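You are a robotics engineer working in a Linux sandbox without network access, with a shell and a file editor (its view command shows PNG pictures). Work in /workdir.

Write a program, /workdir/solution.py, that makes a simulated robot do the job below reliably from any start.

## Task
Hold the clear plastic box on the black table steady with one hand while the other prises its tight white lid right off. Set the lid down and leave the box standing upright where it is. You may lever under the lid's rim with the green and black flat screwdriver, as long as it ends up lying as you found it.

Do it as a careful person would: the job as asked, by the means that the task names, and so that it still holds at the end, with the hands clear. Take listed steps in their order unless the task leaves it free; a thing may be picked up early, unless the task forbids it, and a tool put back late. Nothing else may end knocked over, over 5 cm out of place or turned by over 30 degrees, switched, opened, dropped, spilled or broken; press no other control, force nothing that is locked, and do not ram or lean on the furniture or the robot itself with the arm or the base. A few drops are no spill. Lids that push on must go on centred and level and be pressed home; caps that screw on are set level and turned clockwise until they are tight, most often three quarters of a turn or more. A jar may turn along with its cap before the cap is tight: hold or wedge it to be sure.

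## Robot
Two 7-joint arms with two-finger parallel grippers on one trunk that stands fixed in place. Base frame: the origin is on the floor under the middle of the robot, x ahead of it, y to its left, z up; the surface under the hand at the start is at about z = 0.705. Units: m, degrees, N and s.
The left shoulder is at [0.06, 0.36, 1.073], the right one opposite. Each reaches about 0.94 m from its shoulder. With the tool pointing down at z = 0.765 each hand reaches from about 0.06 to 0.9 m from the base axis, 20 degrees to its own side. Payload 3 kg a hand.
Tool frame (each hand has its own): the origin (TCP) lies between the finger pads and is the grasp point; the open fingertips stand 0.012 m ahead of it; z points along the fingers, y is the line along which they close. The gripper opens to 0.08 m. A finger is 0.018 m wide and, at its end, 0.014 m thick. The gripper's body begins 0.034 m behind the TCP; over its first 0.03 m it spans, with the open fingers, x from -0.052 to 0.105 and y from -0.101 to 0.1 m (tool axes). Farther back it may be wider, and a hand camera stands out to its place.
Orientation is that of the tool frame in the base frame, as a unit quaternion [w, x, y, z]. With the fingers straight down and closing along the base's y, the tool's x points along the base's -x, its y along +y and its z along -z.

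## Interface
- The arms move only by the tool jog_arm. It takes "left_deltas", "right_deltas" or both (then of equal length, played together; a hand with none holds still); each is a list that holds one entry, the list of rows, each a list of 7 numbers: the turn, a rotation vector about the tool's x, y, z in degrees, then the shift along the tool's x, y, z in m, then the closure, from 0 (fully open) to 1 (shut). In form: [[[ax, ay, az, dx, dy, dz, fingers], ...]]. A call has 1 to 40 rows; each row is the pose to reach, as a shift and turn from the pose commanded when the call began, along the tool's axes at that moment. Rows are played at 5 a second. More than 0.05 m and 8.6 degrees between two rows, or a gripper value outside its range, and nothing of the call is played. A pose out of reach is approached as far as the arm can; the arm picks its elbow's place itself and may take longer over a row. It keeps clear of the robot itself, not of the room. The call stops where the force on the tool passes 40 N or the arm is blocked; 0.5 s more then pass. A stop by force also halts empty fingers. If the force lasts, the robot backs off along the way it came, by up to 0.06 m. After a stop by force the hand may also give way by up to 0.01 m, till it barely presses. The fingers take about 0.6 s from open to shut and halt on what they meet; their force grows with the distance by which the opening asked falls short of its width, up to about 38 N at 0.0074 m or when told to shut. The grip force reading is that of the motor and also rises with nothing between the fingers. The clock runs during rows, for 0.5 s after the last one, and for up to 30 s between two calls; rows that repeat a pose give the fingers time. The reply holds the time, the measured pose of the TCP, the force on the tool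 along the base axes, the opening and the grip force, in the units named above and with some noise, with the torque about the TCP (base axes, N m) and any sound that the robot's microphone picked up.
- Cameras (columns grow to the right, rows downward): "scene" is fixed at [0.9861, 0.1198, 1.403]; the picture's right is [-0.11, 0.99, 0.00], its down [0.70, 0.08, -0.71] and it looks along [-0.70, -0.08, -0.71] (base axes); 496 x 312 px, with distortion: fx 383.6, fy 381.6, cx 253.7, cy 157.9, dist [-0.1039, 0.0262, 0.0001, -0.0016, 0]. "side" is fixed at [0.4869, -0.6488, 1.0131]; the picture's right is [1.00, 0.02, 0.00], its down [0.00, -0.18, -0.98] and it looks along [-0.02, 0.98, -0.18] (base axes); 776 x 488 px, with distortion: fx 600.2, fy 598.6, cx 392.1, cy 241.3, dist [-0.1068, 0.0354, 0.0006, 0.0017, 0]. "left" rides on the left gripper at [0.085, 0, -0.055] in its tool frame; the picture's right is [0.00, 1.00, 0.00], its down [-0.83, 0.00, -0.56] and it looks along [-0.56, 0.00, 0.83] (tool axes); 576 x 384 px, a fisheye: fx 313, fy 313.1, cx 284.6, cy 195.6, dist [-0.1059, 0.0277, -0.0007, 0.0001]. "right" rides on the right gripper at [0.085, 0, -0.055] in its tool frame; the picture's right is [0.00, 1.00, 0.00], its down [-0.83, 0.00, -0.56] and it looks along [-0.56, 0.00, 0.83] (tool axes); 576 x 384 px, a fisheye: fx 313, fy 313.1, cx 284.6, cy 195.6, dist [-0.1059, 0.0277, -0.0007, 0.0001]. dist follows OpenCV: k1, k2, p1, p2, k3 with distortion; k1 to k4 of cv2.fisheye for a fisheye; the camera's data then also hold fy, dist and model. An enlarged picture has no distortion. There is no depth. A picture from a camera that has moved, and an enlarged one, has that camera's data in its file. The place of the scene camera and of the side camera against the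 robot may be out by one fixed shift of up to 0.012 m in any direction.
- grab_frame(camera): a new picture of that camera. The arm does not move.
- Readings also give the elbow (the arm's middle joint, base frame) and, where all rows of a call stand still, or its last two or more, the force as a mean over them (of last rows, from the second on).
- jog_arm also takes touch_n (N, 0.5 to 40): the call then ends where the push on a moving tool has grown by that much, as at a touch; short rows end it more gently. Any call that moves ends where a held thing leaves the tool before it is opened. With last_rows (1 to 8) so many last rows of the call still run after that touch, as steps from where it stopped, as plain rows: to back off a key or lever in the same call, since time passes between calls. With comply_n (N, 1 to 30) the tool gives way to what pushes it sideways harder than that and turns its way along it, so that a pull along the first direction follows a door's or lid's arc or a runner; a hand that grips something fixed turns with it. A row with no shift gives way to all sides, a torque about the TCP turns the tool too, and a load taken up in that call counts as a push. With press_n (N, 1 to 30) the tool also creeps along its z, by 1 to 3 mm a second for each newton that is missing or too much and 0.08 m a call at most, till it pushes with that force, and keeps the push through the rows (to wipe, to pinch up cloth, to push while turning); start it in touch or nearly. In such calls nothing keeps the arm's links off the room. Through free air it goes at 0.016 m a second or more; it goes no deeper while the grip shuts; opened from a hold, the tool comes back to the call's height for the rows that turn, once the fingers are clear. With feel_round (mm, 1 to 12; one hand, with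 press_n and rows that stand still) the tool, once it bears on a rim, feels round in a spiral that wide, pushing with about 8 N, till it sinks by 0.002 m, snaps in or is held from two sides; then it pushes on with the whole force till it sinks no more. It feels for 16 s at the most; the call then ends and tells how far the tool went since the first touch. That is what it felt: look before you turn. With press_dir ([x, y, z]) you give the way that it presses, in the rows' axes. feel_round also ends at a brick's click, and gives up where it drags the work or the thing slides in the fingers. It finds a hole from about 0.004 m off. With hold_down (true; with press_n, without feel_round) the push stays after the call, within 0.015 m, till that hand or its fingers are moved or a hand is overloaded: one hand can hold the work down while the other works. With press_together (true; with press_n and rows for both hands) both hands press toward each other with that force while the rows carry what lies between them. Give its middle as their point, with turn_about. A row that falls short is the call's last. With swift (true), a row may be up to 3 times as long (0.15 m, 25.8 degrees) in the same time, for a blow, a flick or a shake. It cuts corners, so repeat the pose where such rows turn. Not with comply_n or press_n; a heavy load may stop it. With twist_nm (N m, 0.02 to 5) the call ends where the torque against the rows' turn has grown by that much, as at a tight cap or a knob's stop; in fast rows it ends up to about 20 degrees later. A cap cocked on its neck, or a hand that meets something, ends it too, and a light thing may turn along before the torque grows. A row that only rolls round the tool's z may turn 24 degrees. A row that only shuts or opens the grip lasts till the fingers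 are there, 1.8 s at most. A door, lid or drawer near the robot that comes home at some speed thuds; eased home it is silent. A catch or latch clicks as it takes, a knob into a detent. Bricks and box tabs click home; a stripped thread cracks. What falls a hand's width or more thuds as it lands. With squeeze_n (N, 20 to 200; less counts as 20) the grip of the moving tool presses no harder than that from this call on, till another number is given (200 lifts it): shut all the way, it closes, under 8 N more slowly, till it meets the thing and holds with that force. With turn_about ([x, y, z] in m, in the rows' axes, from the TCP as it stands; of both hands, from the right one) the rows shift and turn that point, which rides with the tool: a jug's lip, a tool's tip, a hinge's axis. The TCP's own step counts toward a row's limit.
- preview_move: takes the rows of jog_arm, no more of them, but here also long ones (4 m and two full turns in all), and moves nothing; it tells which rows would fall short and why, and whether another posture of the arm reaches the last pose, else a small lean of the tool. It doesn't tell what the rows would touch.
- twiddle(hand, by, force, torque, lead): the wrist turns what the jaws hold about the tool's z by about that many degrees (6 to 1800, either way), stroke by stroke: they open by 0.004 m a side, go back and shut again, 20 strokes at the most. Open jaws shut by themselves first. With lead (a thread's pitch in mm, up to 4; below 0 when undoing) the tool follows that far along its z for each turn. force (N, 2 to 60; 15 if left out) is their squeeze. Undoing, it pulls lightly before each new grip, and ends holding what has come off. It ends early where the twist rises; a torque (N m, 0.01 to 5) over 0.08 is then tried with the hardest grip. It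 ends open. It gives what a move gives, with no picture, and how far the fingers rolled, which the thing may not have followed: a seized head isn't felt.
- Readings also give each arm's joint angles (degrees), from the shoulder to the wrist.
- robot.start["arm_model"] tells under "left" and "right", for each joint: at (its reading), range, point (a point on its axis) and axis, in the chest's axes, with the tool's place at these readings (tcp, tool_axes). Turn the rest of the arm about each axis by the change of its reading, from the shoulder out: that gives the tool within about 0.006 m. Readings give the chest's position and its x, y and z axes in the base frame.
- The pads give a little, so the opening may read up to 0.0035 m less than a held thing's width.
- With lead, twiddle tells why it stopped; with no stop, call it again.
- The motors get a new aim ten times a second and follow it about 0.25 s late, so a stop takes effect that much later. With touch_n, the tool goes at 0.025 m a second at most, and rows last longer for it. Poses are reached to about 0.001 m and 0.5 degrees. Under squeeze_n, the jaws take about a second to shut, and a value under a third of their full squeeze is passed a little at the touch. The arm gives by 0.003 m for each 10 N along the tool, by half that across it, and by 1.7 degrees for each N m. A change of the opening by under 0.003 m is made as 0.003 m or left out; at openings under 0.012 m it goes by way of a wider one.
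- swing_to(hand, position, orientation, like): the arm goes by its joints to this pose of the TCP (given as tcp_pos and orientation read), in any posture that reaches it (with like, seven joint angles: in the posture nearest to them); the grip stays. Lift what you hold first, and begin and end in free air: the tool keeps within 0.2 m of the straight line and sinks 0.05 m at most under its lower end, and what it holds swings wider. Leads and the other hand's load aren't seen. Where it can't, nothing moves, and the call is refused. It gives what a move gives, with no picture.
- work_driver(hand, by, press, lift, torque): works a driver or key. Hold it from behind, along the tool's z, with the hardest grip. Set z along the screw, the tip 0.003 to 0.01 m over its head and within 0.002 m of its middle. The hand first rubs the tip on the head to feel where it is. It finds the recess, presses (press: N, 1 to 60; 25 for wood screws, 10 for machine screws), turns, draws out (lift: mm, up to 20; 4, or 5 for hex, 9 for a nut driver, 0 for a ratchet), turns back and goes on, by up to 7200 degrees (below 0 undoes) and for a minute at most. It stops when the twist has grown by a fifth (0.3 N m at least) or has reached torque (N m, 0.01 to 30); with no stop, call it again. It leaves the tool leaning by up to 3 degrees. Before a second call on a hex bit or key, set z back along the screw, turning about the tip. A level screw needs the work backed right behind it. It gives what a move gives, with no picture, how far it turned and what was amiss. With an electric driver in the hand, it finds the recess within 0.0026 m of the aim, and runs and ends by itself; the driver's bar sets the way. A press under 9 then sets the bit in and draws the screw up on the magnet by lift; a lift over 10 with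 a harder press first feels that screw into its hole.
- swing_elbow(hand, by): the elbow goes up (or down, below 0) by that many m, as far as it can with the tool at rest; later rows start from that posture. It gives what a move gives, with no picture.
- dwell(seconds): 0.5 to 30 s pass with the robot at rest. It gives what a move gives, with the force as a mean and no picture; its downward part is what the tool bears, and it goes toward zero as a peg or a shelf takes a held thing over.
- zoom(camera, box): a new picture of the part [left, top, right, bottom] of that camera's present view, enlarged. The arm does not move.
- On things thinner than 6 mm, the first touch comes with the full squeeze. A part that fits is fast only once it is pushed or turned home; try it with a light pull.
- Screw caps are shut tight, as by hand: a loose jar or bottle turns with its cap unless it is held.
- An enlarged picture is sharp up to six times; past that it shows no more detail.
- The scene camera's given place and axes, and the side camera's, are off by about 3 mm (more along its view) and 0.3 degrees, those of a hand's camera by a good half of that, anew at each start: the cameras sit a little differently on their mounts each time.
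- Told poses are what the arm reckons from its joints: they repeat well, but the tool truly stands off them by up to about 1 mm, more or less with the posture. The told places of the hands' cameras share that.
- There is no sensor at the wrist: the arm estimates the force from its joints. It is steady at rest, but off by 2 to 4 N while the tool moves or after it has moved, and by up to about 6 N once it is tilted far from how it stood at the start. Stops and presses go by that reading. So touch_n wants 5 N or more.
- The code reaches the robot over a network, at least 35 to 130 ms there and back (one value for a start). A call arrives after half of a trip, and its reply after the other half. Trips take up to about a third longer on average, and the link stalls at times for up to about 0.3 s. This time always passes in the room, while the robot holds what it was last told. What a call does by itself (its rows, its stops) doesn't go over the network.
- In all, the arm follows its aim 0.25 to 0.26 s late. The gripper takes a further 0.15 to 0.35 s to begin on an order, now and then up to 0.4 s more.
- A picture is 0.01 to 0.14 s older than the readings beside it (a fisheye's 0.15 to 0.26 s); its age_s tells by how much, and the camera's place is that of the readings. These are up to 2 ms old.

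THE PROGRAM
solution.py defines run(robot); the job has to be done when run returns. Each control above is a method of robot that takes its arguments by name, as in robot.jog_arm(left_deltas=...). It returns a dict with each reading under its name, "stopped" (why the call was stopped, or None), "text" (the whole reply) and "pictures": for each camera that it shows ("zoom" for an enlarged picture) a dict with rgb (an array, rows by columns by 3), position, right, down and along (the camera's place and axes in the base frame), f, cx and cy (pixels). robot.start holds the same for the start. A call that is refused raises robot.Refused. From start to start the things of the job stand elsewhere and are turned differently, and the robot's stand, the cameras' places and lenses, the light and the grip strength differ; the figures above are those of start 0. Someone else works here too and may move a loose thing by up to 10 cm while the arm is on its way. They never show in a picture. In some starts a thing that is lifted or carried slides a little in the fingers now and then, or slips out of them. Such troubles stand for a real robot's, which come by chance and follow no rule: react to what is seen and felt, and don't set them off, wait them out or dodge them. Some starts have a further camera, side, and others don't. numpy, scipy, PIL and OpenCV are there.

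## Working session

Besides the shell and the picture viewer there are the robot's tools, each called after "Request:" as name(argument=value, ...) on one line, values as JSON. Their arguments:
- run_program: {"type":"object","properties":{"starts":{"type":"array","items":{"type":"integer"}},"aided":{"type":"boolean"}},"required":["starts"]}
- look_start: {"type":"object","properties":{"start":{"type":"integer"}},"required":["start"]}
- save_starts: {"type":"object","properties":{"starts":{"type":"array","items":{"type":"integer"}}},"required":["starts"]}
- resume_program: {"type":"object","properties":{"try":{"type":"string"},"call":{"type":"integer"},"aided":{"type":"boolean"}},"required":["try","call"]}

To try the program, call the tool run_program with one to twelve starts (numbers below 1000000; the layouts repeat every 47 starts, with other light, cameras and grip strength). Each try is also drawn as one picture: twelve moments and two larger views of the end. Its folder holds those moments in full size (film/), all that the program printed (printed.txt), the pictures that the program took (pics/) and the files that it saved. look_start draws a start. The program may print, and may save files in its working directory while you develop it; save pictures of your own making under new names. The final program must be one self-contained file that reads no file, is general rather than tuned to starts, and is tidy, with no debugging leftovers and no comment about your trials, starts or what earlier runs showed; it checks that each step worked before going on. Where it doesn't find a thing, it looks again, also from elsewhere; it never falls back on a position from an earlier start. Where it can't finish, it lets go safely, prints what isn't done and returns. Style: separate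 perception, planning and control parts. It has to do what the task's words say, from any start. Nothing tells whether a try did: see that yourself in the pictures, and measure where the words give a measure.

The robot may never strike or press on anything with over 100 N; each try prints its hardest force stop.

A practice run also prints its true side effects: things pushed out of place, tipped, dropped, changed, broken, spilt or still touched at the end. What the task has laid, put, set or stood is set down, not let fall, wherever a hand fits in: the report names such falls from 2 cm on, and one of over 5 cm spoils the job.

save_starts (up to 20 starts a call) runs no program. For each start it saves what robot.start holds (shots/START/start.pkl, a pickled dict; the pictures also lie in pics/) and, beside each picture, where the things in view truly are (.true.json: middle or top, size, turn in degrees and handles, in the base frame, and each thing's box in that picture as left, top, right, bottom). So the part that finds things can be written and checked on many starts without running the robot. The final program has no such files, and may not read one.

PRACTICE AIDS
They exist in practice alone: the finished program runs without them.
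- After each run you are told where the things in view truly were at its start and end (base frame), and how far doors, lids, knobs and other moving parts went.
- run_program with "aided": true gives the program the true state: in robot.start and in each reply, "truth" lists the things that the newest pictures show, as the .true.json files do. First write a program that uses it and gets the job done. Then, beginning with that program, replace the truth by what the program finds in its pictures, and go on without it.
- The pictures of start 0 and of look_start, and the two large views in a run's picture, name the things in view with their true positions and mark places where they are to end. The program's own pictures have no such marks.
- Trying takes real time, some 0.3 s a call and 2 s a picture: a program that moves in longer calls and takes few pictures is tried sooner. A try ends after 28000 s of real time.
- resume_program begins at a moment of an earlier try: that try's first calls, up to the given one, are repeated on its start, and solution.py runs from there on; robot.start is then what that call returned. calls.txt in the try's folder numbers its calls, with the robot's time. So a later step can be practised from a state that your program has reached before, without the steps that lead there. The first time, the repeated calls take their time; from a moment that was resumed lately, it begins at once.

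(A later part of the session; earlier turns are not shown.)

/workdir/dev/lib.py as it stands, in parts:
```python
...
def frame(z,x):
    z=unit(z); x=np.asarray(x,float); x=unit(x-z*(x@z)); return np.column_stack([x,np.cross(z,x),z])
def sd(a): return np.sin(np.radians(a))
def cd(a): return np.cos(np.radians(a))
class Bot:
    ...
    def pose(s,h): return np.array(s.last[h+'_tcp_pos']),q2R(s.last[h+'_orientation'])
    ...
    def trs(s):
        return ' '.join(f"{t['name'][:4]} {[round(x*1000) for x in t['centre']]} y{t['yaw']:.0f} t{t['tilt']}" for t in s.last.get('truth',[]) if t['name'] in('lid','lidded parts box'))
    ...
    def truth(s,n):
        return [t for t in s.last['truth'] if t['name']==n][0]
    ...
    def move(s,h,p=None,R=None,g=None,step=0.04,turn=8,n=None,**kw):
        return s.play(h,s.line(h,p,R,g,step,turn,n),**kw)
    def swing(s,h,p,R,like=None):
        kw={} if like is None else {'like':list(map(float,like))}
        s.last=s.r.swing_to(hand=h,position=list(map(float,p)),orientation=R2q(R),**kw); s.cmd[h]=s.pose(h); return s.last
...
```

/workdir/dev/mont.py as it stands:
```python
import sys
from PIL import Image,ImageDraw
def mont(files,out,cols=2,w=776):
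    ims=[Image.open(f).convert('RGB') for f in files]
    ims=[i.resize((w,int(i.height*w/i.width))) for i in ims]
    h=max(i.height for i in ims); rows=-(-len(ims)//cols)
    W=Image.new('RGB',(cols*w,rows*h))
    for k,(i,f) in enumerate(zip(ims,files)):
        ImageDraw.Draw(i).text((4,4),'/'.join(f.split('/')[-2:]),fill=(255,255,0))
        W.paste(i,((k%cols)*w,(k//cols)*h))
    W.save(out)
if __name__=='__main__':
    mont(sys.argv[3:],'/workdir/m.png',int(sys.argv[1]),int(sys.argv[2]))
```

Request:
run_program(starts=[4,7,9,22,30,13], aided=true)

```text
start 4: the program ran to its end; ended at 36 s after 30 calls; force stops 0; side effects: none; picture: runs/011_start4/film.png
truly, at the start (base frame, m): lidded parts box middle [0.575, 0.15, 0.735], turned -180.0 degrees; flat screwdriver middle [0.6, 0.4, 0.72], turned 90.0 degrees; lid middle [0.575, 0.15, 0.764], turned -180.0 degrees; right brass pad middle [0.696, 0.366, 0.749], slid to 0.0 (shut 0.0, open 0.0); left brass pad middle [0.696, 0.41, 0.749], slid to 0.0 (shut 0.0, open 0.0); test button middle [0.736, 0.407, 0.752], slid to -0.0 (shut 0.0, open 0.003); tester relay base middle [0.73, 0.452, 0.76], slid to 0.0 (shut 0.0, open 0.0); tester dial middle [0.696, 0.504, 0.757], turned to 0.0 degrees (shut 0.0, open 80.0); relay tester middle [0.73, 0.44, 0.726], turned 90.0 degrees; nine volt battery middle [0.766, 0.502, 0.773], turned 90.0 degrees; battery holder middle [0.766, 0.502, 0.753], slid to 0.0 (shut 0.0, open 0.0); plug-in relay middle [0.691, 0.6, 0.718], turned 98.0 degrees; board wire middle [0.883, -0.081, 0.77], turned 90.0 degrees; plug-in relay middle [0.728, 0.602, 0.718], turned 99.0 degrees; plug-in relay middle [0.885, -0.133, 0.767], turned 90.0 degrees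; short clear terminal cover middle [0.871, -0.077, 0.75], turned 90.0 degrees
truly, at the end (base frame, m): lidded parts box middle [0.576, 0.15, 0.735], turned -180.0 degrees; lid middle [0.575, 0.15, 0.766], turned -180.0 degrees; flat screwdriver middle [0.6, 0.4, 0.72], turned 90.0 degrees; black wire length middle [0.854, 0.122, 0.707], turned to 0.0 degrees (shut 0.0, open 110.0); blue wire length middle [0.843, 0.185, 0.707], turned to 0.0 degrees (shut 0.0, open 110.0); right brass pad middle [0.696, 0.366, 0.749], slid to 0.0 (shut 0.0, open 0.0); blue wire length middle [0.867, 0.16, 0.707], turned to 0.0 degrees (shut 0.0, open 110.0); black wire length middle [0.881, 0.099, 0.709], turned to 0.0 degrees (shut 0.0, open 110.0); black wire length middle [0.882, 0.105, 0.707], turned to 0.0 degrees (shut 0.0, open 110.0); short clear terminal cover middle [0.871, -0.077, 0.75], turned 90.0 degrees; fork lead middle [0.894, 0.135, 0.706], turned 90.0 degrees; eighth rear relay base middle [0.885, -0.048, 0.738], slid to -0.0 (shut 0.0, open 0.0); board wire middle [0.883, -0.081, 0.77], turned 90.0 degrees; left brass pad middle [0.696, 0.41, 0.749], slid to 0.0 (shut 0.0, open 0.0); yellow wire length middle [0.895, -0.054, 0.767], turned to 0.0 degrees (shut 0.0, open 110.0); black wire length middle [0.908, 0.079, 0.707], turned to -0.0 degrees (shut 0.0, open 110.0)
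truly, parts that move: right brass pad slides from 0 (shut) to 0 (open) mm: 0 at the start, 0 to 0 on the way, 0 at the end; left brass pad slides from 0 (shut) to 0 (open) mm: 0 at the start, 0 to 0 on the way, 0 at the end; test button slides from 0 (shut) to 3 (open) mm: -0 at the start, -0 to -0 on the way, -0 at the end; tester relay base slides from 0 (shut) to 0 (open) mm: 0 at the start, 0 to 0 on the way, 0 at the end; tester dial turns from 0 (shut) to 80 (open) degrees: 0 at the start, 0 to 0 on the way, 0 at the end; battery holder slides from 0 (shut) to 0 (open) mm: 0 at the start, 0 to 0 on the way, 0 at the end; blue wire length turns from 0 (shut) to 110 (open) degrees: 0 at the start, 0 to 0 on the way, 0 at the end; yellow wire length turns from 0 (shut) to 110 (open) degrees: 0 at the start, 0 to 0 on the way, 0 at the end
[72.5, 7.2, -32.4, 157.6, -133.1, 47.5, -10.4]
moved [0. 0. 0.]
moved [0. 0. 0.]
[grip] l: 511.8 149.6 734.1 F -0.4 0.8 1.3 T -0.05 0.05 0.16 w 76.6 g 34 | r: 529.1 -100.4 1021.9 F 1.7 1.4 -0.4 T -0.22 0.16 -0.07 w 80.0 g 0 |  lidd [575, 150, 735] y-180 t0 lid [575, 150, 764] y-180 t0
[17.3, 45.0, 30.3, 88.6, -26.2, 53.6, -123.8]
zf 0.7809
[-23.7, 82.7, 59.4, 115.5, -27.4, -1.3, -159.0]
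lift  2/t0 6/t1 9/t1 4/t1 pop None
[popped] l: 511.5 150.0 733.8 F -0.2 0.9 0.0 T 0.13 0.11 0.23 w 76.6 g 34 | r: 534.3 89.4 790.8 F 0.4 1.4 3.4 T -0.22 0.01 -0.01 w 80.0 g 0 |  lidd [575, 150, 735] y-180 t0 lid [575, 150, 766] y-180 t0
[regrip] l: 511.8 149.6 733.9 F -0.2 0.7 0.8 T 0.08 0.13 0.15 w 76.6 g 34 | r: 534.4 89.2 790.8 F 0.4 1.4 3.5 T -0.22 0.01 -0.02 w 80.0 g 0 |  lidd [576, 150, 735] y-180 t0 lid [575, 150, 766] y-180 t0

start 7: the program ran to its end; ended at 40 s after 32 calls; force stops 0; side effects: none; picture: runs/011_start7/film.png
truly, at the start (base frame, m): lidded parts box middle [0.68, 0.0, 0.735], turned -180.0 degrees; lid middle [0.68, 0.0, 0.764], turned -180.0 degrees; flat screwdriver middle [0.65, 0.3, 0.72], turned 90.0 degrees; right brass pad middle [0.801, 0.216, 0.749], slid to 0.0 (shut 0.0, open 0.0); left brass pad middle [0.801, 0.26, 0.749], slid to 0.0 (shut 0.0, open 0.0); test button middle [0.841, 0.257, 0.752], slid to -0.0 (shut 0.0, open 0.003); tester relay base middle [0.835, 0.302, 0.76], slid to 0.0 (shut 0.0, open 0.0); tester dial middle [0.801, 0.354, 0.757], turned to 0.0 degrees (shut 0.0, open 80.0); relay tester middle [0.835, 0.29, 0.726], turned 90.0 degrees; nine volt battery middle [0.871, 0.352, 0.773], turned 90.0 degrees; battery holder middle [0.871, 0.352, 0.753], slid to 0.0 (shut 0.0, open 0.0); blue wire length middle [0.893, 0.085, 0.707], turned to 0.0 degrees (shut 0.0, open 110.0); plug-in relay middle [0.796, 0.45, 0.718], turned 98.0 degrees; blue wire length middle [0.918, 0.06, 0.707], turned to 0.0 degrees (shut 0.0, open 110.0); black wire length middle [0.904, 0.023, 0.707], turned to 0.0 degrees (shut 0.0, open 110.0)
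truly, at the end (base frame, m): lidded parts box middle [0.682, -0.002, 0.735], turned 180.0 degrees; lid middle [0.682, -0.002, 0.766], turned 180.0 degrees; black wire length middle [0.904, 0.023, 0.707], turned to 0.0 degrees (shut 0.0, open 110.0); short clear terminal cover middle [0.921, -0.177, 0.75], turned 90.0 degrees; board wire middle [0.933, -0.181, 0.77], turned 90.0 degrees; eighth rear relay base middle [0.935, -0.148, 0.738], slid to -0.0 (shut 0.0, open 0.0); yellow wire length middle [0.945, -0.154, 0.767], turned to 0.0 degrees (shut 0.0, open 110.0); black wire length middle [0.931, -0.001, 0.709], turned to 0.0 degrees (shut 0.0, open 110.0); blue wire length middle [0.893, 0.085, 0.707], turned to 0.0 degrees (shut 0.0, open 110.0); board wire middle [0.954, -0.172, 0.761], turned 90.0 degrees; blue wire length middle [0.918, 0.06, 0.707], turned to 0.0 degrees (shut 0.0, open 110.0); flat screwdriver middle [0.65, 0.3, 0.72], turned 90.0 degrees; seventh rear relay base middle [0.935, -0.206, 0.738], slid to -0.0 (shut 0.0, open 0.0); black wire length middle [0.953, -0.196, 0.762], turned to -0.0 degrees (shut 0.0, open 110.0); plug-in relay middle [0.935, -0.233, 0.767], turned 90.0 degrees; black wire length middle [0.958, -0.021, 0.707], turned to -0.0 degrees (shut 0.0, open 110.0)
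truly, parts that move: right brass pad slides from 0 (shut) to 0 (open) mm: 0 at the start, 0 to 0 on the way, 0 at the end; left brass pad slides from 0 (shut) to 0 (open) mm: 0 at the start, 0 to 0 on the way, 0 at the end; test button slides from 0 (shut) to 3 (open) mm: -0 at the start, -0 to -0 on the way, -0 at the end; tester relay base slides from 0 (shut) to 0 (open) mm: 0 at the start, 0 to 0 on the way, 0 at the end; tester dial turns from 0 (shut) to 80 (open) degrees: 0 at the start, 0 to 0 on the way, 0 at the end; battery holder slides from 0 (shut) to 0 (open) mm: 0 at the start, 0 to 0 on the way, 0 at the end; blue wire length turns from 0 (shut) to 110 (open) degrees: 0 at the start, 0 to 0 on the way, 0 at the end; blue wire length turns from 0 (shut) to 110 (open) degrees: 0 at the start, 0 to 0 on the way, 0 at the end
[71.6, 28.4, -29.0, 125.6, -116.4, 34.3, -21.5]
moved [0. 0. 0.]
moved [0. 0. 0.]
[grip] l: 616.4 -0.7 734.2 F 0.6 1.0 1.5 T -0.06 0.02 -0.23 w 76.7 g 38 | r: 541.2 -214.5 1015.2 F -2.0 -0.6 -0.8 T 0.06 -0.21 0.08 w 80.1 g 0 |  lidd [682, -1, 735] y-180 t0 lid [682, -1, 764] y-180 t0
[-3.0, 48.5, 38.0, 87.0, -33.7, 56.5, -135.3]
zf 0.7818
[-42.5, 86.2, 64.1, 109.4, -21.9, 20.6, -174.1]
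lift  3/t0 5/t0 8/t1 10/t1 11/t2 4/t3 pop None
[popped] l: 616.9 -0.2 733.8 F 1.4 1.6 0.3 T -0.15 0.17 -0.36 w 76.7 g 37 | r: 639.4 -61.3 790.3 F -0.2 2.3 -0.5 T -0.09 0.09 0.27 w 80.1 g 0 |  lidd [682, -2, 737] y-180 t2 lid [682, 0, 767] y-180 t2
[regrip] l: 616.8 -0.9 733.7 F 1.1 1.2 1.4 T -0.15 0.09 -0.31 w 76.7 g 38 | r: 639.8 -61.7 790.3 F 0.2 1.5 -0.5 T -0.09 0.21 0.30 w 80.1 g 0 |  lidd [682, -2, 735] y180 t0 lid [682, -1, 766] y180 t0

start 9: the program ran to its end; ended at 36 s after 30 calls; force stops 0; side effects: none; picture: runs/011_start9/film.png
truly, at the start (base frame, m): lidded parts box middle [0.58, -0.041, 0.735], turned 180.0 degrees; left brass pad middle [0.701, 0.219, 0.749], slid to 0.0 (shut 0.0, open 0.0); right brass pad middle [0.701, 0.175, 0.749], slid to 0.0 (shut 0.0, open 0.0); tester relay base middle [0.735, 0.261, 0.76], slid to 0.0 (shut 0.0, open 0.0); test button middle [0.741, 0.216, 0.752], slid to -0.0 (shut 0.0, open 0.003); tester dial middle [0.701, 0.313, 0.757], turned to 0.0 degrees (shut 0.0, open 80.0); nine volt battery middle [0.771, 0.311, 0.773], turned 90.0 degrees; lid middle [0.58, -0.041, 0.764], turned 180.0 degrees; relay tester middle [0.735, 0.249, 0.726], turned 90.0 degrees; battery holder middle [0.771, 0.311, 0.753], slid to 0.0 (shut 0.0, open 0.0); flat screwdriver middle [0.55, 0.35, 0.72], turned 90.0 degrees; blue wire length middle [0.793, 0.134, 0.707], turned to 0.0 degrees (shut 0.0, open 110.0); yellow wire length middle [0.838, 0.151, 0.707], turned to 0.0 degrees (shut 0.0, open 110.0); black wire length middle [0.804, 0.072, 0.707], turned to 0.0 degrees (shut 0.0, open 110.0); plug-in relay middle [0.696, 0.409, 0.718], turned 98.0 degrees; pliers middle [0.857, 0.249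, 0.713], turned -98.0 degrees
truly, at the end (base frame, m): lidded parts box middle [0.58, -0.041, 0.735], turned 180.0 degrees; lid middle [0.58, -0.041, 0.766], turned 180.0 degrees; short clear terminal cover middle [0.821, -0.128, 0.75], turned 90.0 degrees; board wire middle [0.833, -0.131, 0.77], turned 90.0 degrees; eighth rear relay base middle [0.835, -0.099, 0.738], slid to -0.0 (shut 0.0, open 0.0); plug-in relay middle [0.835, -0.183, 0.767], turned 90.0 degrees; yellow wire length middle [0.845, -0.104, 0.767], turned to 0.0 degrees (shut 0.0, open 110.0); seventh rear relay base middle [0.835, -0.157, 0.738], slid to -0.0 (shut 0.0, open 0.0); board wire middle [0.854, -0.122, 0.761], turned 90.0 degrees; sixth rear relay base middle [0.835, -0.183, 0.739], slid to 0.0 (shut 0.0, open 0.0); yellow wire length middle [0.851, -0.163, 0.771], turned to -0.0 degrees (shut 0.0, open 110.0); black wire length middle [0.853, -0.146, 0.762], turned to -0.0 degrees (shut 0.0, open 110.0); fifth rear relay base middle [0.835, -0.21, 0.738], slid to -0.0 (shut 0.0, open 0.0); board wire middle [0.855, -0.178, 0.759], turned 90.0 degrees; fourth rear relay base middle [0.835, -0.24, 0.738], slid to -0.0 (shut 0.0, open 0.0); blue wire length middle [0.852, -0.221, 0.767], turned to -0.0 degrees (shut 0.0, open 110.0)
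truly, parts that move: left brass pad slides from 0 (shut) to 0 (open) mm: 0 at the start, 0 to 0 on the way, 0 at the end; right brass pad slides from 0 (shut) to 0 (open) mm: 0 at the start, 0 to 0 on the way, 0 at the end; tester relay base slides from 0 (shut) to 0 (open) mm: 0 at the start, 0 to 0 on the way, 0 at the end; test button slides from 0 (shut) to 3 (open) mm: -0 at the start, -0 to -0 on the way, -0 at the end; tester dial turns from 0 (shut) to 80 (open) degrees: 0 at the start, 0 to 0 on the way, 0 at the end; battery holder slides from 0 (shut) to 0 (open) mm: 0 at the start, 0 to 0 on the way, 0 at the end; blue wire length turns from 0 (shut) to 110 (open) degrees: 0 at the start, 0 to 0 on the way, -0 at the end; yellow wire length turns from 0 (shut) to 110 (open) degrees: 0 at the start, 0 to 0 on the way, 0 at the end
[80.7, 23.3, -24.2, 132.9, -103.7, 43.2, -25.5]
moved [0. 0. 0.]
moved [0. 0. 0.]
[grip] l: 517.6 -40.8 734.5 F -1.1 -1.3 -1.0 T -0.14 -0.26 0.00 w 77.0 g 40 | r: 486.0 -229.5 978.0 F 1.7 -2.2 1.1 T 0.27 0.29 -0.16 w 80.0 g 0 |  lidd [580, -40, 735] y180 t0 lid [580, -40, 764] y180 t0
[-16.6, 34.6, 46.1, 115.1, -35.2, 45.1, -129.7]
zf 0.7814
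[-56.0, 83.0, 60.2, 130.7, -33.9, 12.4, -167.4]
lift  2/t0 5/t0 6/t1 3/t0 pop None
[popped] l: 517.6 -40.2 734.5 F 0.2 -0.1 -0.2 T -0.05 -0.01 -0.04 w 77.0 g 40 | r: 539.3 -100.2 790.5 F 1.9 0.2 -0.3 T 0.26 0.47 0.14 w 80.0 g 0 |  lidd [580, -40, 735] y180 t0 lid [580, -40, 766] y180 t0
[regrip] l: 517.5 -41.2 734.4 F 0.5 -0.1 1.7 T -0.10 -0.09 -0.07 w 77.0 g 40 | r: 539.7 -100.7 790.4 F 2.5 -0.2 0.8 T 0.13 0.57 0.20 w 80.0 g 0 |  lidd [580, -41, 735] y180 t0 lid [580, -41, 766] y180 t0

start 22: the program ran to its end; ended at 40 s after 32 calls; force stops 0; side effects: none; picture: runs/011_start22/film.png
truly, at the start (base frame, m): lidded parts box middle [0.68, -0.086, 0.735], turned -180.0 degrees; flat screwdriver middle [0.65, 0.3, 0.72], turned 90.0 degrees; left brass pad middle [0.801, 0.174, 0.749], slid to 0.0 (shut 0.0, open 0.0); right brass pad middle [0.801, 0.13, 0.749], slid to 0.0 (shut 0.0, open 0.0); tester dial middle [0.801, 0.268, 0.757], turned to 0.0 degrees (shut 0.0, open 80.0); tester relay base middle [0.835, 0.216, 0.76], slid to 0.0 (shut 0.0, open 0.0); test button middle [0.841, 0.171, 0.752], slid to -0.0 (shut 0.0, open 0.003); lid middle [0.68, -0.086, 0.764], turned -180.0 degrees; relay tester middle [0.835, 0.204, 0.726], turned 90.0 degrees; nine volt battery middle [0.871, 0.266, 0.773], turned 90.0 degrees; battery holder middle [0.871, 0.266, 0.753], slid to 0.0 (shut 0.0, open 0.0); plug-in relay middle [0.796, 0.364, 0.718], turned 98.0 degrees; plug-in relay middle [0.834, 0.366, 0.718], turned 99.0 degrees; plug-in relay middle [0.874, 0.362, 0.718], turned 99.0 degrees; spares tray middle [0.835, 0.414, 0.717], turned 90.0 degrees
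truly, at the end (base frame, m): lidded parts box middle [0.68, -0.086, 0.735], turned -180.0 degrees; lid middle [0.68, -0.086, 0.766], turned 180.0 degrees; short clear terminal cover middle [0.921, -0.177, 0.75], turned 90.0 degrees; board wire middle [0.933, -0.181, 0.77], turned 90.0 degrees; eighth rear relay base middle [0.935, -0.148, 0.738], slid to -0.0 (shut 0.0, open 0.0); yellow wire length middle [0.945, -0.154, 0.767], turned to 0.0 degrees (shut 0.0, open 110.0); plug-in relay middle [0.935, -0.233, 0.767], turned 90.0 degrees; seventh rear relay base middle [0.935, -0.206, 0.738], slid to -0.0 (shut 0.0, open 0.0); board wire middle [0.954, -0.172, 0.761], turned 90.0 degrees; sixth rear relay base middle [0.935, -0.233, 0.739], slid to 0.0 (shut 0.0, open 0.0); yellow wire length middle [0.951, -0.212, 0.771], turned to -0.0 degrees (shut 0.0, open 110.0); black wire length middle [0.953, -0.196, 0.762], turned to -0.0 degrees (shut 0.0, open 110.0); board wire middle [0.955, -0.228, 0.759], turned 90.0 degrees; fifth rear relay base middle [0.935, -0.259, 0.738], slid to -0.0 (shut 0.0, open 0.0); blue wire length middle [0.953, -0.271, 0.767], turned to -0.0 degrees (shut 0.0, open 110.0); fourth rear relay base middle [0.935, -0.289, 0.738], slid to -0.0 (shut 0.0, open 0.0)
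truly, parts that move: left brass pad slides from 0 (shut) to 0 (open) mm: 0 at the start, 0 to 0 on the way, 0 at the end; right brass pad slides from 0 (shut) to 0 (open) mm: 0 at the start, 0 to 0 on the way, 0 at the end; tester dial turns from 0 (shut) to 80 (open) degrees: 0 at the start, 0 to 0 on the way, 0 at the end; tester relay base slides from 0 (shut) to 0 (open) mm: 0 at the start, 0 to 0 on the way, 0 at the end; test button slides from 0 (shut) to 3 (open) mm: -0 at the start, -0 to -0 on the way, -0 at the end; battery holder slides from 0 (shut) to 0 (open) mm: 0 at the start, 0 to 0 on the way, 0 at the end; black wire length turns from 0 (shut) to 110 (open) degrees: 0 at the start, 0 to 0 on the way, 0 at the end; eighth rear relay base slides from 0 (shut) to 0 (open) mm: -0 at the start, -0 to -0 on the way, -0 at the end
[73.4, 35.0, -25.9, 114.4, -101.4, 34.5, -32.3]
moved [0. 0. 0.]
moved [0. 0. 0.]
[grip] l: 615.9 -86.2 733.4 F -1.5 0.4 1.8 T -0.24 0.08 -0.06 w 76.6 g 40 | r: 496.8 -273.5 1050.0 F 0.3 -0.2 -0.2 T 0.15 -0.08 -0.11 w 79.9 g 0 |  lidd [680, -86, 735] y-180 t0 lid [680, -86, 764] y-180 t0
[-14.3, 43.7, 40.4, 97.1, -34.4, 52.4, -140.0]
zf 0.7815
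[-53.5, 84.5, 64.0, 113.5, -21.5, 26.5, -178.5]
lift  2/t0 3/t0 6/t1 9/t1 12/t1 7/t1 pop None
[popped] l: 616.2 -85.7 733.0 F 0.0 2.2 1.9 T -0.23 0.12 -0.30 w 76.6 g 39 | r: 639.9 -147.7 790.4 F -0.2 -1.2 -0.3 T 0.09 -0.02 -0.30 w 79.9 g 0 |  lidd [680, -86, 736] y-180 t0 lid [680, -85, 766] y180 t0
[regrip] l: 616.2 -85.6 733.0 F -0.4 2.3 2.8 T -0.34 0.09 -0.32 w 76.6 g 40 | r: 640.2 -147.1 790.3 F -0.5 -1.0 -0.6 T 0.08 0.00 -0.37 w 79.9 g 0 |  lidd [680, -86, 735] y-180 t0 lid [680, -86, 766] y180 t0

start 30: the program ran to its end; ended at 38 s after 30 calls; force stops 0; side effects: none; picture: runs/011_start30/film.png
truly, at the start (base frame, m): lidded parts box middle [0.526, 0.1, 0.735], turned -180.0 degrees; right brass pad middle [0.647, 0.316, 0.749], slid to 0.0 (shut 0.0, open 0.0); left brass pad middle [0.647, 0.36, 0.749], slid to 0.0 (shut 0.0, open 0.0); flat screwdriver middle [0.55, 0.35, 0.72], turned 90.0 degrees; test button middle [0.687, 0.357, 0.752], slid to -0.0 (shut 0.0, open 0.003); tester relay base middle [0.681, 0.402, 0.76], slid to 0.0 (shut 0.0, open 0.0); lid middle [0.526, 0.1, 0.764], turned -180.0 degrees; tester dial middle [0.647, 0.454, 0.757], turned to 0.0 degrees (shut 0.0, open 80.0); relay tester middle [0.681, 0.39, 0.726], turned 90.0 degrees; nine volt battery middle [0.717, 0.452, 0.773], turned 90.0 degrees; battery holder middle [0.717, 0.452, 0.753], slid to 0.0 (shut 0.0, open 0.0); plug-in relay middle [0.642, 0.55, 0.718], turned 98.0 degrees; pliers middle [0.803, 0.39, 0.713], turned -98.0 degrees; plug-in relay middle [0.835, -0.183, 0.767], turned 90.0 degrees; plug-in relay middle [0.679, 0.552, 0.718], turned 99.0 degrees; board wire middle [0.833, -0.131, 0.77], turned 90.0 degrees
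truly, at the end (base frame, m): lidded parts box middle [0.526, 0.101, 0.735], turned 180.0 degrees; lid middle [0.525, 0.101, 0.766], turned 179.0 degrees; flat screwdriver middle [0.55, 0.35, 0.72], turned 90.0 degrees; black wire length middle [0.804, 0.072, 0.707], turned to 0.0 degrees (shut 0.0, open 110.0); blue wire length middle [0.793, 0.135, 0.707], turned to 0.0 degrees (shut 0.0, open 110.0); right brass pad middle [0.647, 0.316, 0.749], slid to 0.0 (shut 0.0, open 0.0); blue wire length middle [0.818, 0.11, 0.707], turned to 0.0 degrees (shut 0.0, open 110.0); black wire length middle [0.831, 0.049, 0.709], turned to 0.0 degrees (shut 0.0, open 110.0); black wire length middle [0.832, 0.055, 0.707], turned to 0.0 degrees (shut 0.0, open 110.0); short clear terminal cover middle [0.821, -0.127, 0.75], turned 90.0 degrees; fork lead middle [0.844, 0.085, 0.706], turned 90.0 degrees; eighth rear relay base middle [0.835, -0.098, 0.738], slid to -0.0 (shut 0.0, open 0.0); board wire middle [0.833, -0.131, 0.77], turned 90.0 degrees; yellow wire length middle [0.845, -0.104, 0.767], turned to 0.0 degrees (shut 0.0, open 110.0); left brass pad middle [0.647, 0.36, 0.749], slid to 0.0 (shut 0.0, open 0.0); black wire length middle [0.858, 0.029, 0.707], turned to -0.0 degrees (shut 0.0, open 110.0)
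truly, parts that move: right brass pad slides from 0 (shut) to 0 (open) mm: 0 at the start, 0 to 0 on the way, 0 at the end; left brass pad slides from 0 (shut) to 0 (open) mm: 0 at the start, 0 to 0 on the way, 0 at the end; test button slides from 0 (shut) to 3 (open) mm: -0 at the start, -0 to -0 on the way, -0 at the end; tester relay base slides from 0 (shut) to 0 (open) mm: 0 at the start, 0 to 0 on the way, 0 at the end; tester dial turns from 0 (shut) to 80 (open) degrees: 0 at the start, 0 to 0 on the way, 0 at the end; battery holder slides from 0 (shut) to 0 (open) mm: 0 at the start, 0 to 0 on the way, 0 at the end; blue wire length turns from 0 (shut) to 110 (open) degrees: 0 at the start, 0 to 0 on the way, 0 at the end; fifth rear relay base slides from 0 (shut) to 0 (open) mm: -0 at the start, -0 to -0 on the way, -0 at the end
[81.7, 7.0, -28.8, 157.8, -118.5, 50.5, -14.0]
moved [0. 0. 0.]
moved [0. 0. 0.]
[grip] l: 463.2 100.8 734.2 F 0.8 -2.1 0.2 T 0.28 0.48 0.28 w 77.0 g 40 | r: 492.9 -217.1 1007.9 F 2.2 -0.3 0.3 T -0.01 0.23 -0.04 w 79.9 g 0 |  lidd [526, 101, 735] y180 t0 lid [526, 101, 764] y180 t0
[3.9, 38.0, 41.0, 106.7, -33.1, 48.2, -118.0]
zf 0.7813
[-32.3, 81.1, 55.9, 127.0, -42.3, -5.8, -148.9]
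lift  3/t0 6/t1 8/t1 6/t0 pop None
[popped] l: 462.8 101.1 734.4 F -0.4 0.3 -0.4 T 0.32 0.11 0.21 w 76.7 g 40 | r: 485.8 40.7 790.9 F 1.8 -2.2 0.3 T 0.22 0.14 0.14 w 79.9 g 0 |  lidd [526, 101, 735] y180 t0 lid [525, 101, 766] y179 t0
[regrip] l: 462.8 101.0 734.4 F -0.5 0.1 -0.6 T 0.22 0.04 0.20 w 76.7 g 40 | r: 486.0 40.4 790.9 F 1.5 -2.1 -0.3 T 0.25 0.11 0.13 w 79.9 g 0 |  lidd [526, 101, 735] y180 t0 lid [525, 101, 766] y179 t0

start 13: the program ran to its end; ended at 42 s after 34 calls; force stops 0; side effects: none; picture: runs/011_start13/film.png
truly, at the start (base frame, m): lidded parts box middle [0.63, -0.012, 0.735], turned -180.0 degrees; flat screwdriver middle [0.6, 0.35, 0.72], turned 90.0 degrees; left brass pad middle [0.751, 0.248, 0.749], slid to 0.0 (shut 0.0, open 0.0); right brass pad middle [0.751, 0.204, 0.749], slid to 0.0 (shut 0.0, open 0.0); tester dial middle [0.751, 0.342, 0.757], turned to 0.0 degrees (shut 0.0, open 80.0); tester relay base middle [0.785, 0.29, 0.76], slid to 0.0 (shut 0.0, open 0.0); test button middle [0.791, 0.245, 0.752], slid to -0.0 (shut 0.0, open 0.003); nine volt battery middle [0.821, 0.34, 0.773], turned 90.0 degrees; relay tester middle [0.785, 0.278, 0.726], turned 90.0 degrees; battery holder middle [0.821, 0.34, 0.753], slid to 0.0 (shut 0.0, open 0.0); lid middle [0.63, -0.012, 0.764], turned -180.0 degrees; long clear terminal cover middle [0.867, -0.305, 0.75], turned 90.0 degrees; plug-in relay middle [0.885, -0.371, 0.767], turned 90.0 degrees; plug-in relay middle [0.885, -0.183, 0.767], turned 90.0 degrees; board wire middle [0.906, -0.259, 0.766], turned 90.0 degrees; plug-in relay middle [0.746, 0.438, 0.718], turned 98.0 degrees
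truly, at the end (base frame, m): lidded parts box middle [0.63, -0.013, 0.735], turned 179.0 degrees; lid middle [0.63, -0.012, 0.766], turned 179.0 degrees; short clear terminal cover middle [0.871, -0.127, 0.75], turned 90.0 degrees; board wire middle [0.883, -0.131, 0.77], turned 90.0 degrees; eighth rear relay base middle [0.885, -0.098, 0.738], slid to -0.0 (shut 0.0, open 0.0); yellow wire length middle [0.895, -0.104, 0.767], turned to 0.0 degrees (shut 0.0, open 110.0); plug-in relay middle [0.885, -0.183, 0.767], turned 90.0 degrees; seventh rear relay base middle [0.885, -0.156, 0.738], slid to -0.0 (shut 0.0, open 0.0); board wire middle [0.904, -0.122, 0.761], turned 90.0 degrees; yellow wire length middle [0.901, -0.162, 0.771], turned to -0.0 degrees (shut 0.0, open 110.0); black wire length middle [0.903, -0.146, 0.762], turned to -0.0 degrees (shut 0.0, open 110.0); sixth rear relay base middle [0.885, -0.183, 0.739], slid to 0.0 (shut 0.0, open 0.0); board wire middle [0.905, -0.178, 0.759], turned 90.0 degrees; black wire length middle [0.854, 0.072, 0.707], turned to 0.0 degrees (shut 0.0, open 110.0); fifth rear relay base middle [0.885, -0.209, 0.738], slid to -0.0 (shut 0.0, open 0.0); yellow wire length middle [0.928, -0.094, 0.757], turned to 0.0 degrees (shut 0.0, open 110.0)
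truly, parts that move: left brass pad slides from 0 (shut) to 0 (open) mm: 0 at the start, 0 to 0 on the way, 0 at the end; right brass pad slides from 0 (shut) to 0 (open) mm: 0 at the start, 0 to 0 on the way, 0 at the end; tester dial turns from 0 (shut) to 80 (open) degrees: 0 at the start, 0 to 0 on the way, 0 at the end; tester relay base slides from 0 (shut) to 0 (open) mm: 0 at the start, 0 to 0 on the way, 0 at the end; test button slides from 0 (shut) to 3 (open) mm: -0 at the start, -0 to -0 on the way, -0 at the end; battery holder slides from 0 (shut) to 0 (open) mm: 0 at the start, 0 to 0 on the way, 0 at the end; fourth rear relay base slides from 0 (shut) to 0 (open) mm: -0 at the start, -0 to -0 on the way, -0 at the end; black wire length turns from 0 (shut) to 110 (open) degrees: -0 at the start, -0 to -0 on the way, 0 at the end
[76.4, 24.8, -27.7, 131.0, -111.9, 38.5, -22.4]
moved [0. 0. 0.]
moved [0. 0. 0.]
[grip] l: 566.8 -11.4 734.3 F 2.9 2.3 -1.7 T 0.31 0.25 -0.13 w 76.7 g 36 | r: 616.5 -286.7 1008.7 F 0.5 -0.6 0.1 T 0.12 0.17 0.04 w 80.0 g 0 |  lidd [630, -11, 735] y180 t0 lid [630, -11, 764] y180 t0
[-9.2, 42.1, 42.3, 101.2, -35.5, 50.9, -130.9]
zf 0.7816
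[-48.4, 85.4, 62.7, 119.8, -29.2, 16.2, -169.5]
lift  1/t0 4/t0 6/t1 9/t1 9/t3 10/t3 11/t4 6/t4 pop None
[popped] l: 566.7 -11.3 734.1 F 3.5 0.3 -2.3 T 0.30 0.20 0.11 w 76.6 g 35 | r: 589.4 -72.8 790.0 F -2.0 2.7 1.0 T -0.08 -0.26 -0.04 w 79.8 g 0 |  lidd [630, -12, 738] y180 t3 lid [630, -10, 768] y180 t3
[regrip] l: 566.5 -11.7 734.1 F 3.0 0.7 -0.8 T 0.33 0.19 0.13 w 76.6 g 36 | r: 589.4 -72.5 790.1 F -1.8 2.6 1.2 T -0.11 -0.19 -0.12 w 79.8 g 0 |  lidd [630, -13, 735] y179 t0 lid [630, -12, 766] y179 t0
```

```bash
cd /workdir; cat > dev/e9.py <<'EOF'
def run(robot):
    B=Bot(robot)
    c=np.array(B.truth('lid')['centre']); bx,by=c[:2]
    R0=frame([cd(28),0,-sd(28)],[0,0,1])
    o=B.swing('left',[bx-0.14,by,0.86],R0,like=[70,42,-25,135,-130,44,5])
    RV=frame([0,0,-1],[1,0,0])
    first=True
    for name,adv,roll,zz,dz in [('palm',-0.061,0,0.734,0.002),('roll4',-0.061,4,0.7345,0.002),('roll6',-0.061,6,0.735,0.002),('fast',-0.061,0,0.734,0.004),('high',-0.061,0,0.737,0.002)]:
        bx,by=B.truth('lid')['centre'][:2]
        yaw=(B.truth('lid')['yaw']+90)%180-90
        R=Rot.from_euler('x',roll,degrees=True).as_matrix()@R0
        B.move('left',[bx-0.115,by,zz],R)
        B.move('left',[bx+adv,by,zz],R,step=0.005); f=np.array(B.last['left_ft_force'])
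        B.move('left',g=1); o=B.last
        print(name,'yaw',yaw,'grip',np.round(np.array(o['left_tcp_pos'])*1000,1),o['left_gripper_width'],f,o['left_ft_force'],B.trs())
        p0=B.pose('left')[0]; by=p0[1]; xp=bx+0.01
        if first: B.swing('right',[xp,by-0.043,0.87],RV,like=[0,45,35,110,-50,30,-110]); first=False
        B.move('right',[xp,by-0.043,0.80],RV)
        p=30; x=p0[0]+0.0235
        R=frame([0,cd(p),-sd(p)],[1,0,0])
        def tcp(tip,s=1): return np.array(tip)-R@np.array([0,s*0.04,0.012])
        B.move('right',tcp([bx,by-0.08,0.79]),R,g=0)
        o=B.move('right',tcp([x,by-0.06,0.750]),R)
        o=B.move('right',tcp([x,by-0.043,0.750]),R,step=0.005); f0=np.array(o['right_ft_force'])
        s=''
        for i,z in enumerate(np.arange(0.754,0.785,dz)):
            o=B.move('right',tcp([x,by-0.043,z]),R); s+=f" {f0[2]-o['right_ft_force'][2]:.0f}/t{B.truth('lidded parts box')['tilt']}"
            if B.last.get('heard') or o['stopped']: break
        print('  lift',s,o.get('heard'),o['stopped'])
        B.move('right',tcp([x,by-0.043,0.750]),R,step=0.004)
        B.move('right',tcp([x,by-0.07,0.750]),R)
        B.move('left',g=0,n=2);B.move('left',g=1)
        B.move('right',tcp([bx,by-0.08,0.79]),R)
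        B.move('right',[bx,by,0.80],RV,g=1)
        o=B.move('right',[bx,by,0.786],RV); f0=o['right_ft_force'][2]; s=''
        for z in np.arange(0.783,0.770,-0.0015):
            o=B.move('right',[bx,by,z],RV); s+=f" {o['right_ft_force'][2]-f0:.0f}/{B.truth('lid')['centre'][2]*1000:.0f}{o.get('heard') or ''}"
            if o.get('heard') or o['stopped'] or o['right_ft_force'][2]-f0>28: break
        print('  press',s)
        B.move('right',[bx,by,0.80],RV)
        B.move('left',g=0,n=2);B.move('left',[bx-0.115,by,zz],step=0.01)
EOF
cat dev/lib.py dev/e9.py > solution.py
```

```text
(no output)
```

Request:
run_program(starts=[13], aided=true)

```text
start 13: the program ran to its end; ended at 205 s after 163 calls; force stops 0; side effects: none; picture: runs/012_start13/film.png
truly, at the start (base frame, m): lidded parts box middle [0.63, -0.012, 0.735], turned -180.0 degrees; flat screwdriver middle [0.6, 0.35, 0.72], turned 90.0 degrees; left brass pad middle [0.751, 0.248, 0.749], slid to 0.0 (shut 0.0, open 0.0); right brass pad middle [0.751, 0.204, 0.749], slid to 0.0 (shut 0.0, open 0.0); tester dial middle [0.751, 0.342, 0.757], turned to 0.0 degrees (shut 0.0, open 80.0); tester relay base middle [0.785, 0.29, 0.76], slid to 0.0 (shut 0.0, open 0.0); test button middle [0.791, 0.245, 0.752], slid to -0.0 (shut 0.0, open 0.003); nine volt battery middle [0.821, 0.34, 0.773], turned 90.0 degrees; relay tester middle [0.785, 0.278, 0.726], turned 90.0 degrees; battery holder middle [0.821, 0.34, 0.753], slid to 0.0 (shut 0.0, open 0.0); lid middle [0.63, -0.012, 0.764], turned -180.0 degrees; long clear terminal cover middle [0.867, -0.305, 0.75], turned 90.0 degrees; plug-in relay middle [0.885, -0.371, 0.767], turned 90.0 degrees; plug-in relay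 middle [0.885, -0.183, 0.767], turned 90.0 degrees; board wire middle [0.906, -0.259, 0.766], turned 90.0 degrees; plug-in relay middle [0.746, 0.438, 0.718], turned 98.0 degrees
truly, at the end (base frame, m): lidded parts box middle [0.637, -0.011, 0.735], turned 179.0 degrees; lid middle [0.637, -0.011, 0.764], turned 179.0 degrees; right brass pad middle [0.751, 0.204, 0.749], slid to 0.0 (shut 0.0, open 0.0); black wire length middle [0.854, 0.072, 0.707], turned to 0.0 degrees (shut 0.0, open 110.0); short clear terminal cover middle [0.871, -0.127, 0.75], turned 90.0 degrees; black wire length middle [0.881, 0.049, 0.709], turned to 0.0 degrees (shut 0.0, open 110.0); blue wire length middle [0.843, 0.135, 0.707], turned to 0.0 degrees (shut 0.0, open 110.0); eighth rear relay base middle [0.885, -0.098, 0.738], slid to -0.0 (shut 0.0, open 0.0); blue wire length middle [0.868, 0.11, 0.707], turned to 0.0 degrees (shut 0.0, open 110.0); left brass pad middle [0.751, 0.248, 0.749], slid to 0.0 (shut 0.0, open 0.0); black wire length middle [0.908, 0.029, 0.707], turned to -0.0 degrees (shut 0.0, open 110.0); fork lead middle [0.894, 0.085, 0.706], turned 90.0 degrees; seventh rear relay base middle [0.885, -0.156, 0.738], slid to -0.0 (shut 0.0, open 0.0); yellow wire length middle [0.917, 0.019, 0.713], turned to 0.0 degrees (shut 0.0, open 110.0); yellow wire length middle [0.921, 0.021, 0.717], turned to 0.0 degrees (shut 0.0, open 110.0); black wire length middle [0.916, 0.055, 0.709], turned to 0.0 degrees (shut 0.0, open 110.0)
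truly, parts that move: left brass pad slides from 0 (shut) to 0 (open) mm: 0 at the start, 0 to 0 on the way, 0 at the end; right brass pad slides from 0 (shut) to 0 (open) mm: 0 at the start, 0 to 0 on the way, 0 at the end; tester dial turns from 0 (shut) to 80 (open) degrees: 0 at the start, 0 to 0 on the way, 0 at the end; tester relay base slides from 0 (shut) to 0 (open) mm: 0 at the start, 0 to 0 on the way, 0 at the end; test button slides from 0 (shut) to 3 (open) mm: -0 at the start, -0 to -0 on the way, -0 at the end; battery holder slides from 0 (shut) to 0 (open) mm: 0 at the start, 0 to 0 on the way, 0 at the end; fourth rear relay base slides from 0 (shut) to 0 (open) mm: -0 at the start, -0 to -0 on the way, -0 at the end; black wire length turns from 0 (shut) to 110 (open) degrees: -0 at the start, -0 to -0 on the way, -0 at the end
palm yaw 0.0 grip [569.4 -11.1 733.4] 0.077 [ 3.2  0.7 -1.1] [3.5, 0.7, -1.0] lidd [631, -11, 735] y180 t0 lid [631, -11, 764] y180 t0
  lift  4/t0 6/t1 9/t1 11/t1 13/t2 14/t2 6/t4 pop None
  press  0/766 3/766 6/766 8/765 12/765 14/765 16/765 20/765 20/764snap
roll4 yaw 0.0 grip [570.2 -10.  733.7] 0.0772 [ 1.5  0.9 -0.2] [1.6, 0.9, 0.1] lidd [632, -11, 735] y180 t0 lid [632, -11, 764] y180 t0
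  lift  3/t0 6/t1 9/t1 11/t1 7/t1 pop None
  press  0/766 4/766 6/766 9/765 12/765 15/765 18/765 20/765 23/764snap
roll6 yaw 0.0 grip [571.4 -10.4 734.5] 0.0779 [ 3.   2.  -0.7] [2.8, 1.9, -0.5] lidd [633, -11, 735] y180 t0 lid [633, -11, 764] y180 t0
  lift  2/t0 6/t1 8/t1 10/t1 7/t1 pop None
  press  0/766 4/766 6/766 8/765 10/765 13/765 17/765 19/765 21/764snap
fast yaw 0.0 grip [572.1 -10.8 733.2] 0.0768 [ 3.5 -0.1 -1.6] [4.5, 0.0, -1.7] lidd [634, -11, 735] y179 t0 lid [634, -11, 764] y179 t0
  lift  3/t0 8/t1 11/t1 15/t2 7/t5 pop None
  press  1/766 4/766 5/766 10/765 12/765 15/765 17/765 20/765 22/764snap
high yaw -1.0 grip [574.5 -10.4 736. ] 0.0774 [2.1 0.2 0. ] [1.4, 0.6, 1.0] lidd [636, -11, 735] y179 t0 lid [636, -11, 764] y179 t0
  lift  3/t0 5/t0 8/t1 10/t1 12/t1 14/t2 14/t3 16/t4 10/t5 pop None
  press  2/766 4/766 6/766 10/765 12/765 16/765 18/765 21/765 23/764snap
```

```bash
cd /workdir; ls runs/011_start13/pics; python3 dev/mont.py 3 576 $(ls runs/011_start13/pics/*_left.png | sed -n 2,5p) $(ls runs/011_start13/pics/*_right.png | sed -n 2p) $(ls runs/011_start7/pics/*_left.png | sed -n 4p)
```

```text
000_left.json
000_left.png
000_right.json
000_right.png
000_scene.json
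000_scene.png
000_side.json
000_side.png
002_left.json
002_left.png
004_left.json
004_left.png
007_left.json
007_left.png
010_left.json
010_left.png
013_right.json
013_right.png
033_left.json
033_left.png
037_left.json
037_left.png
```

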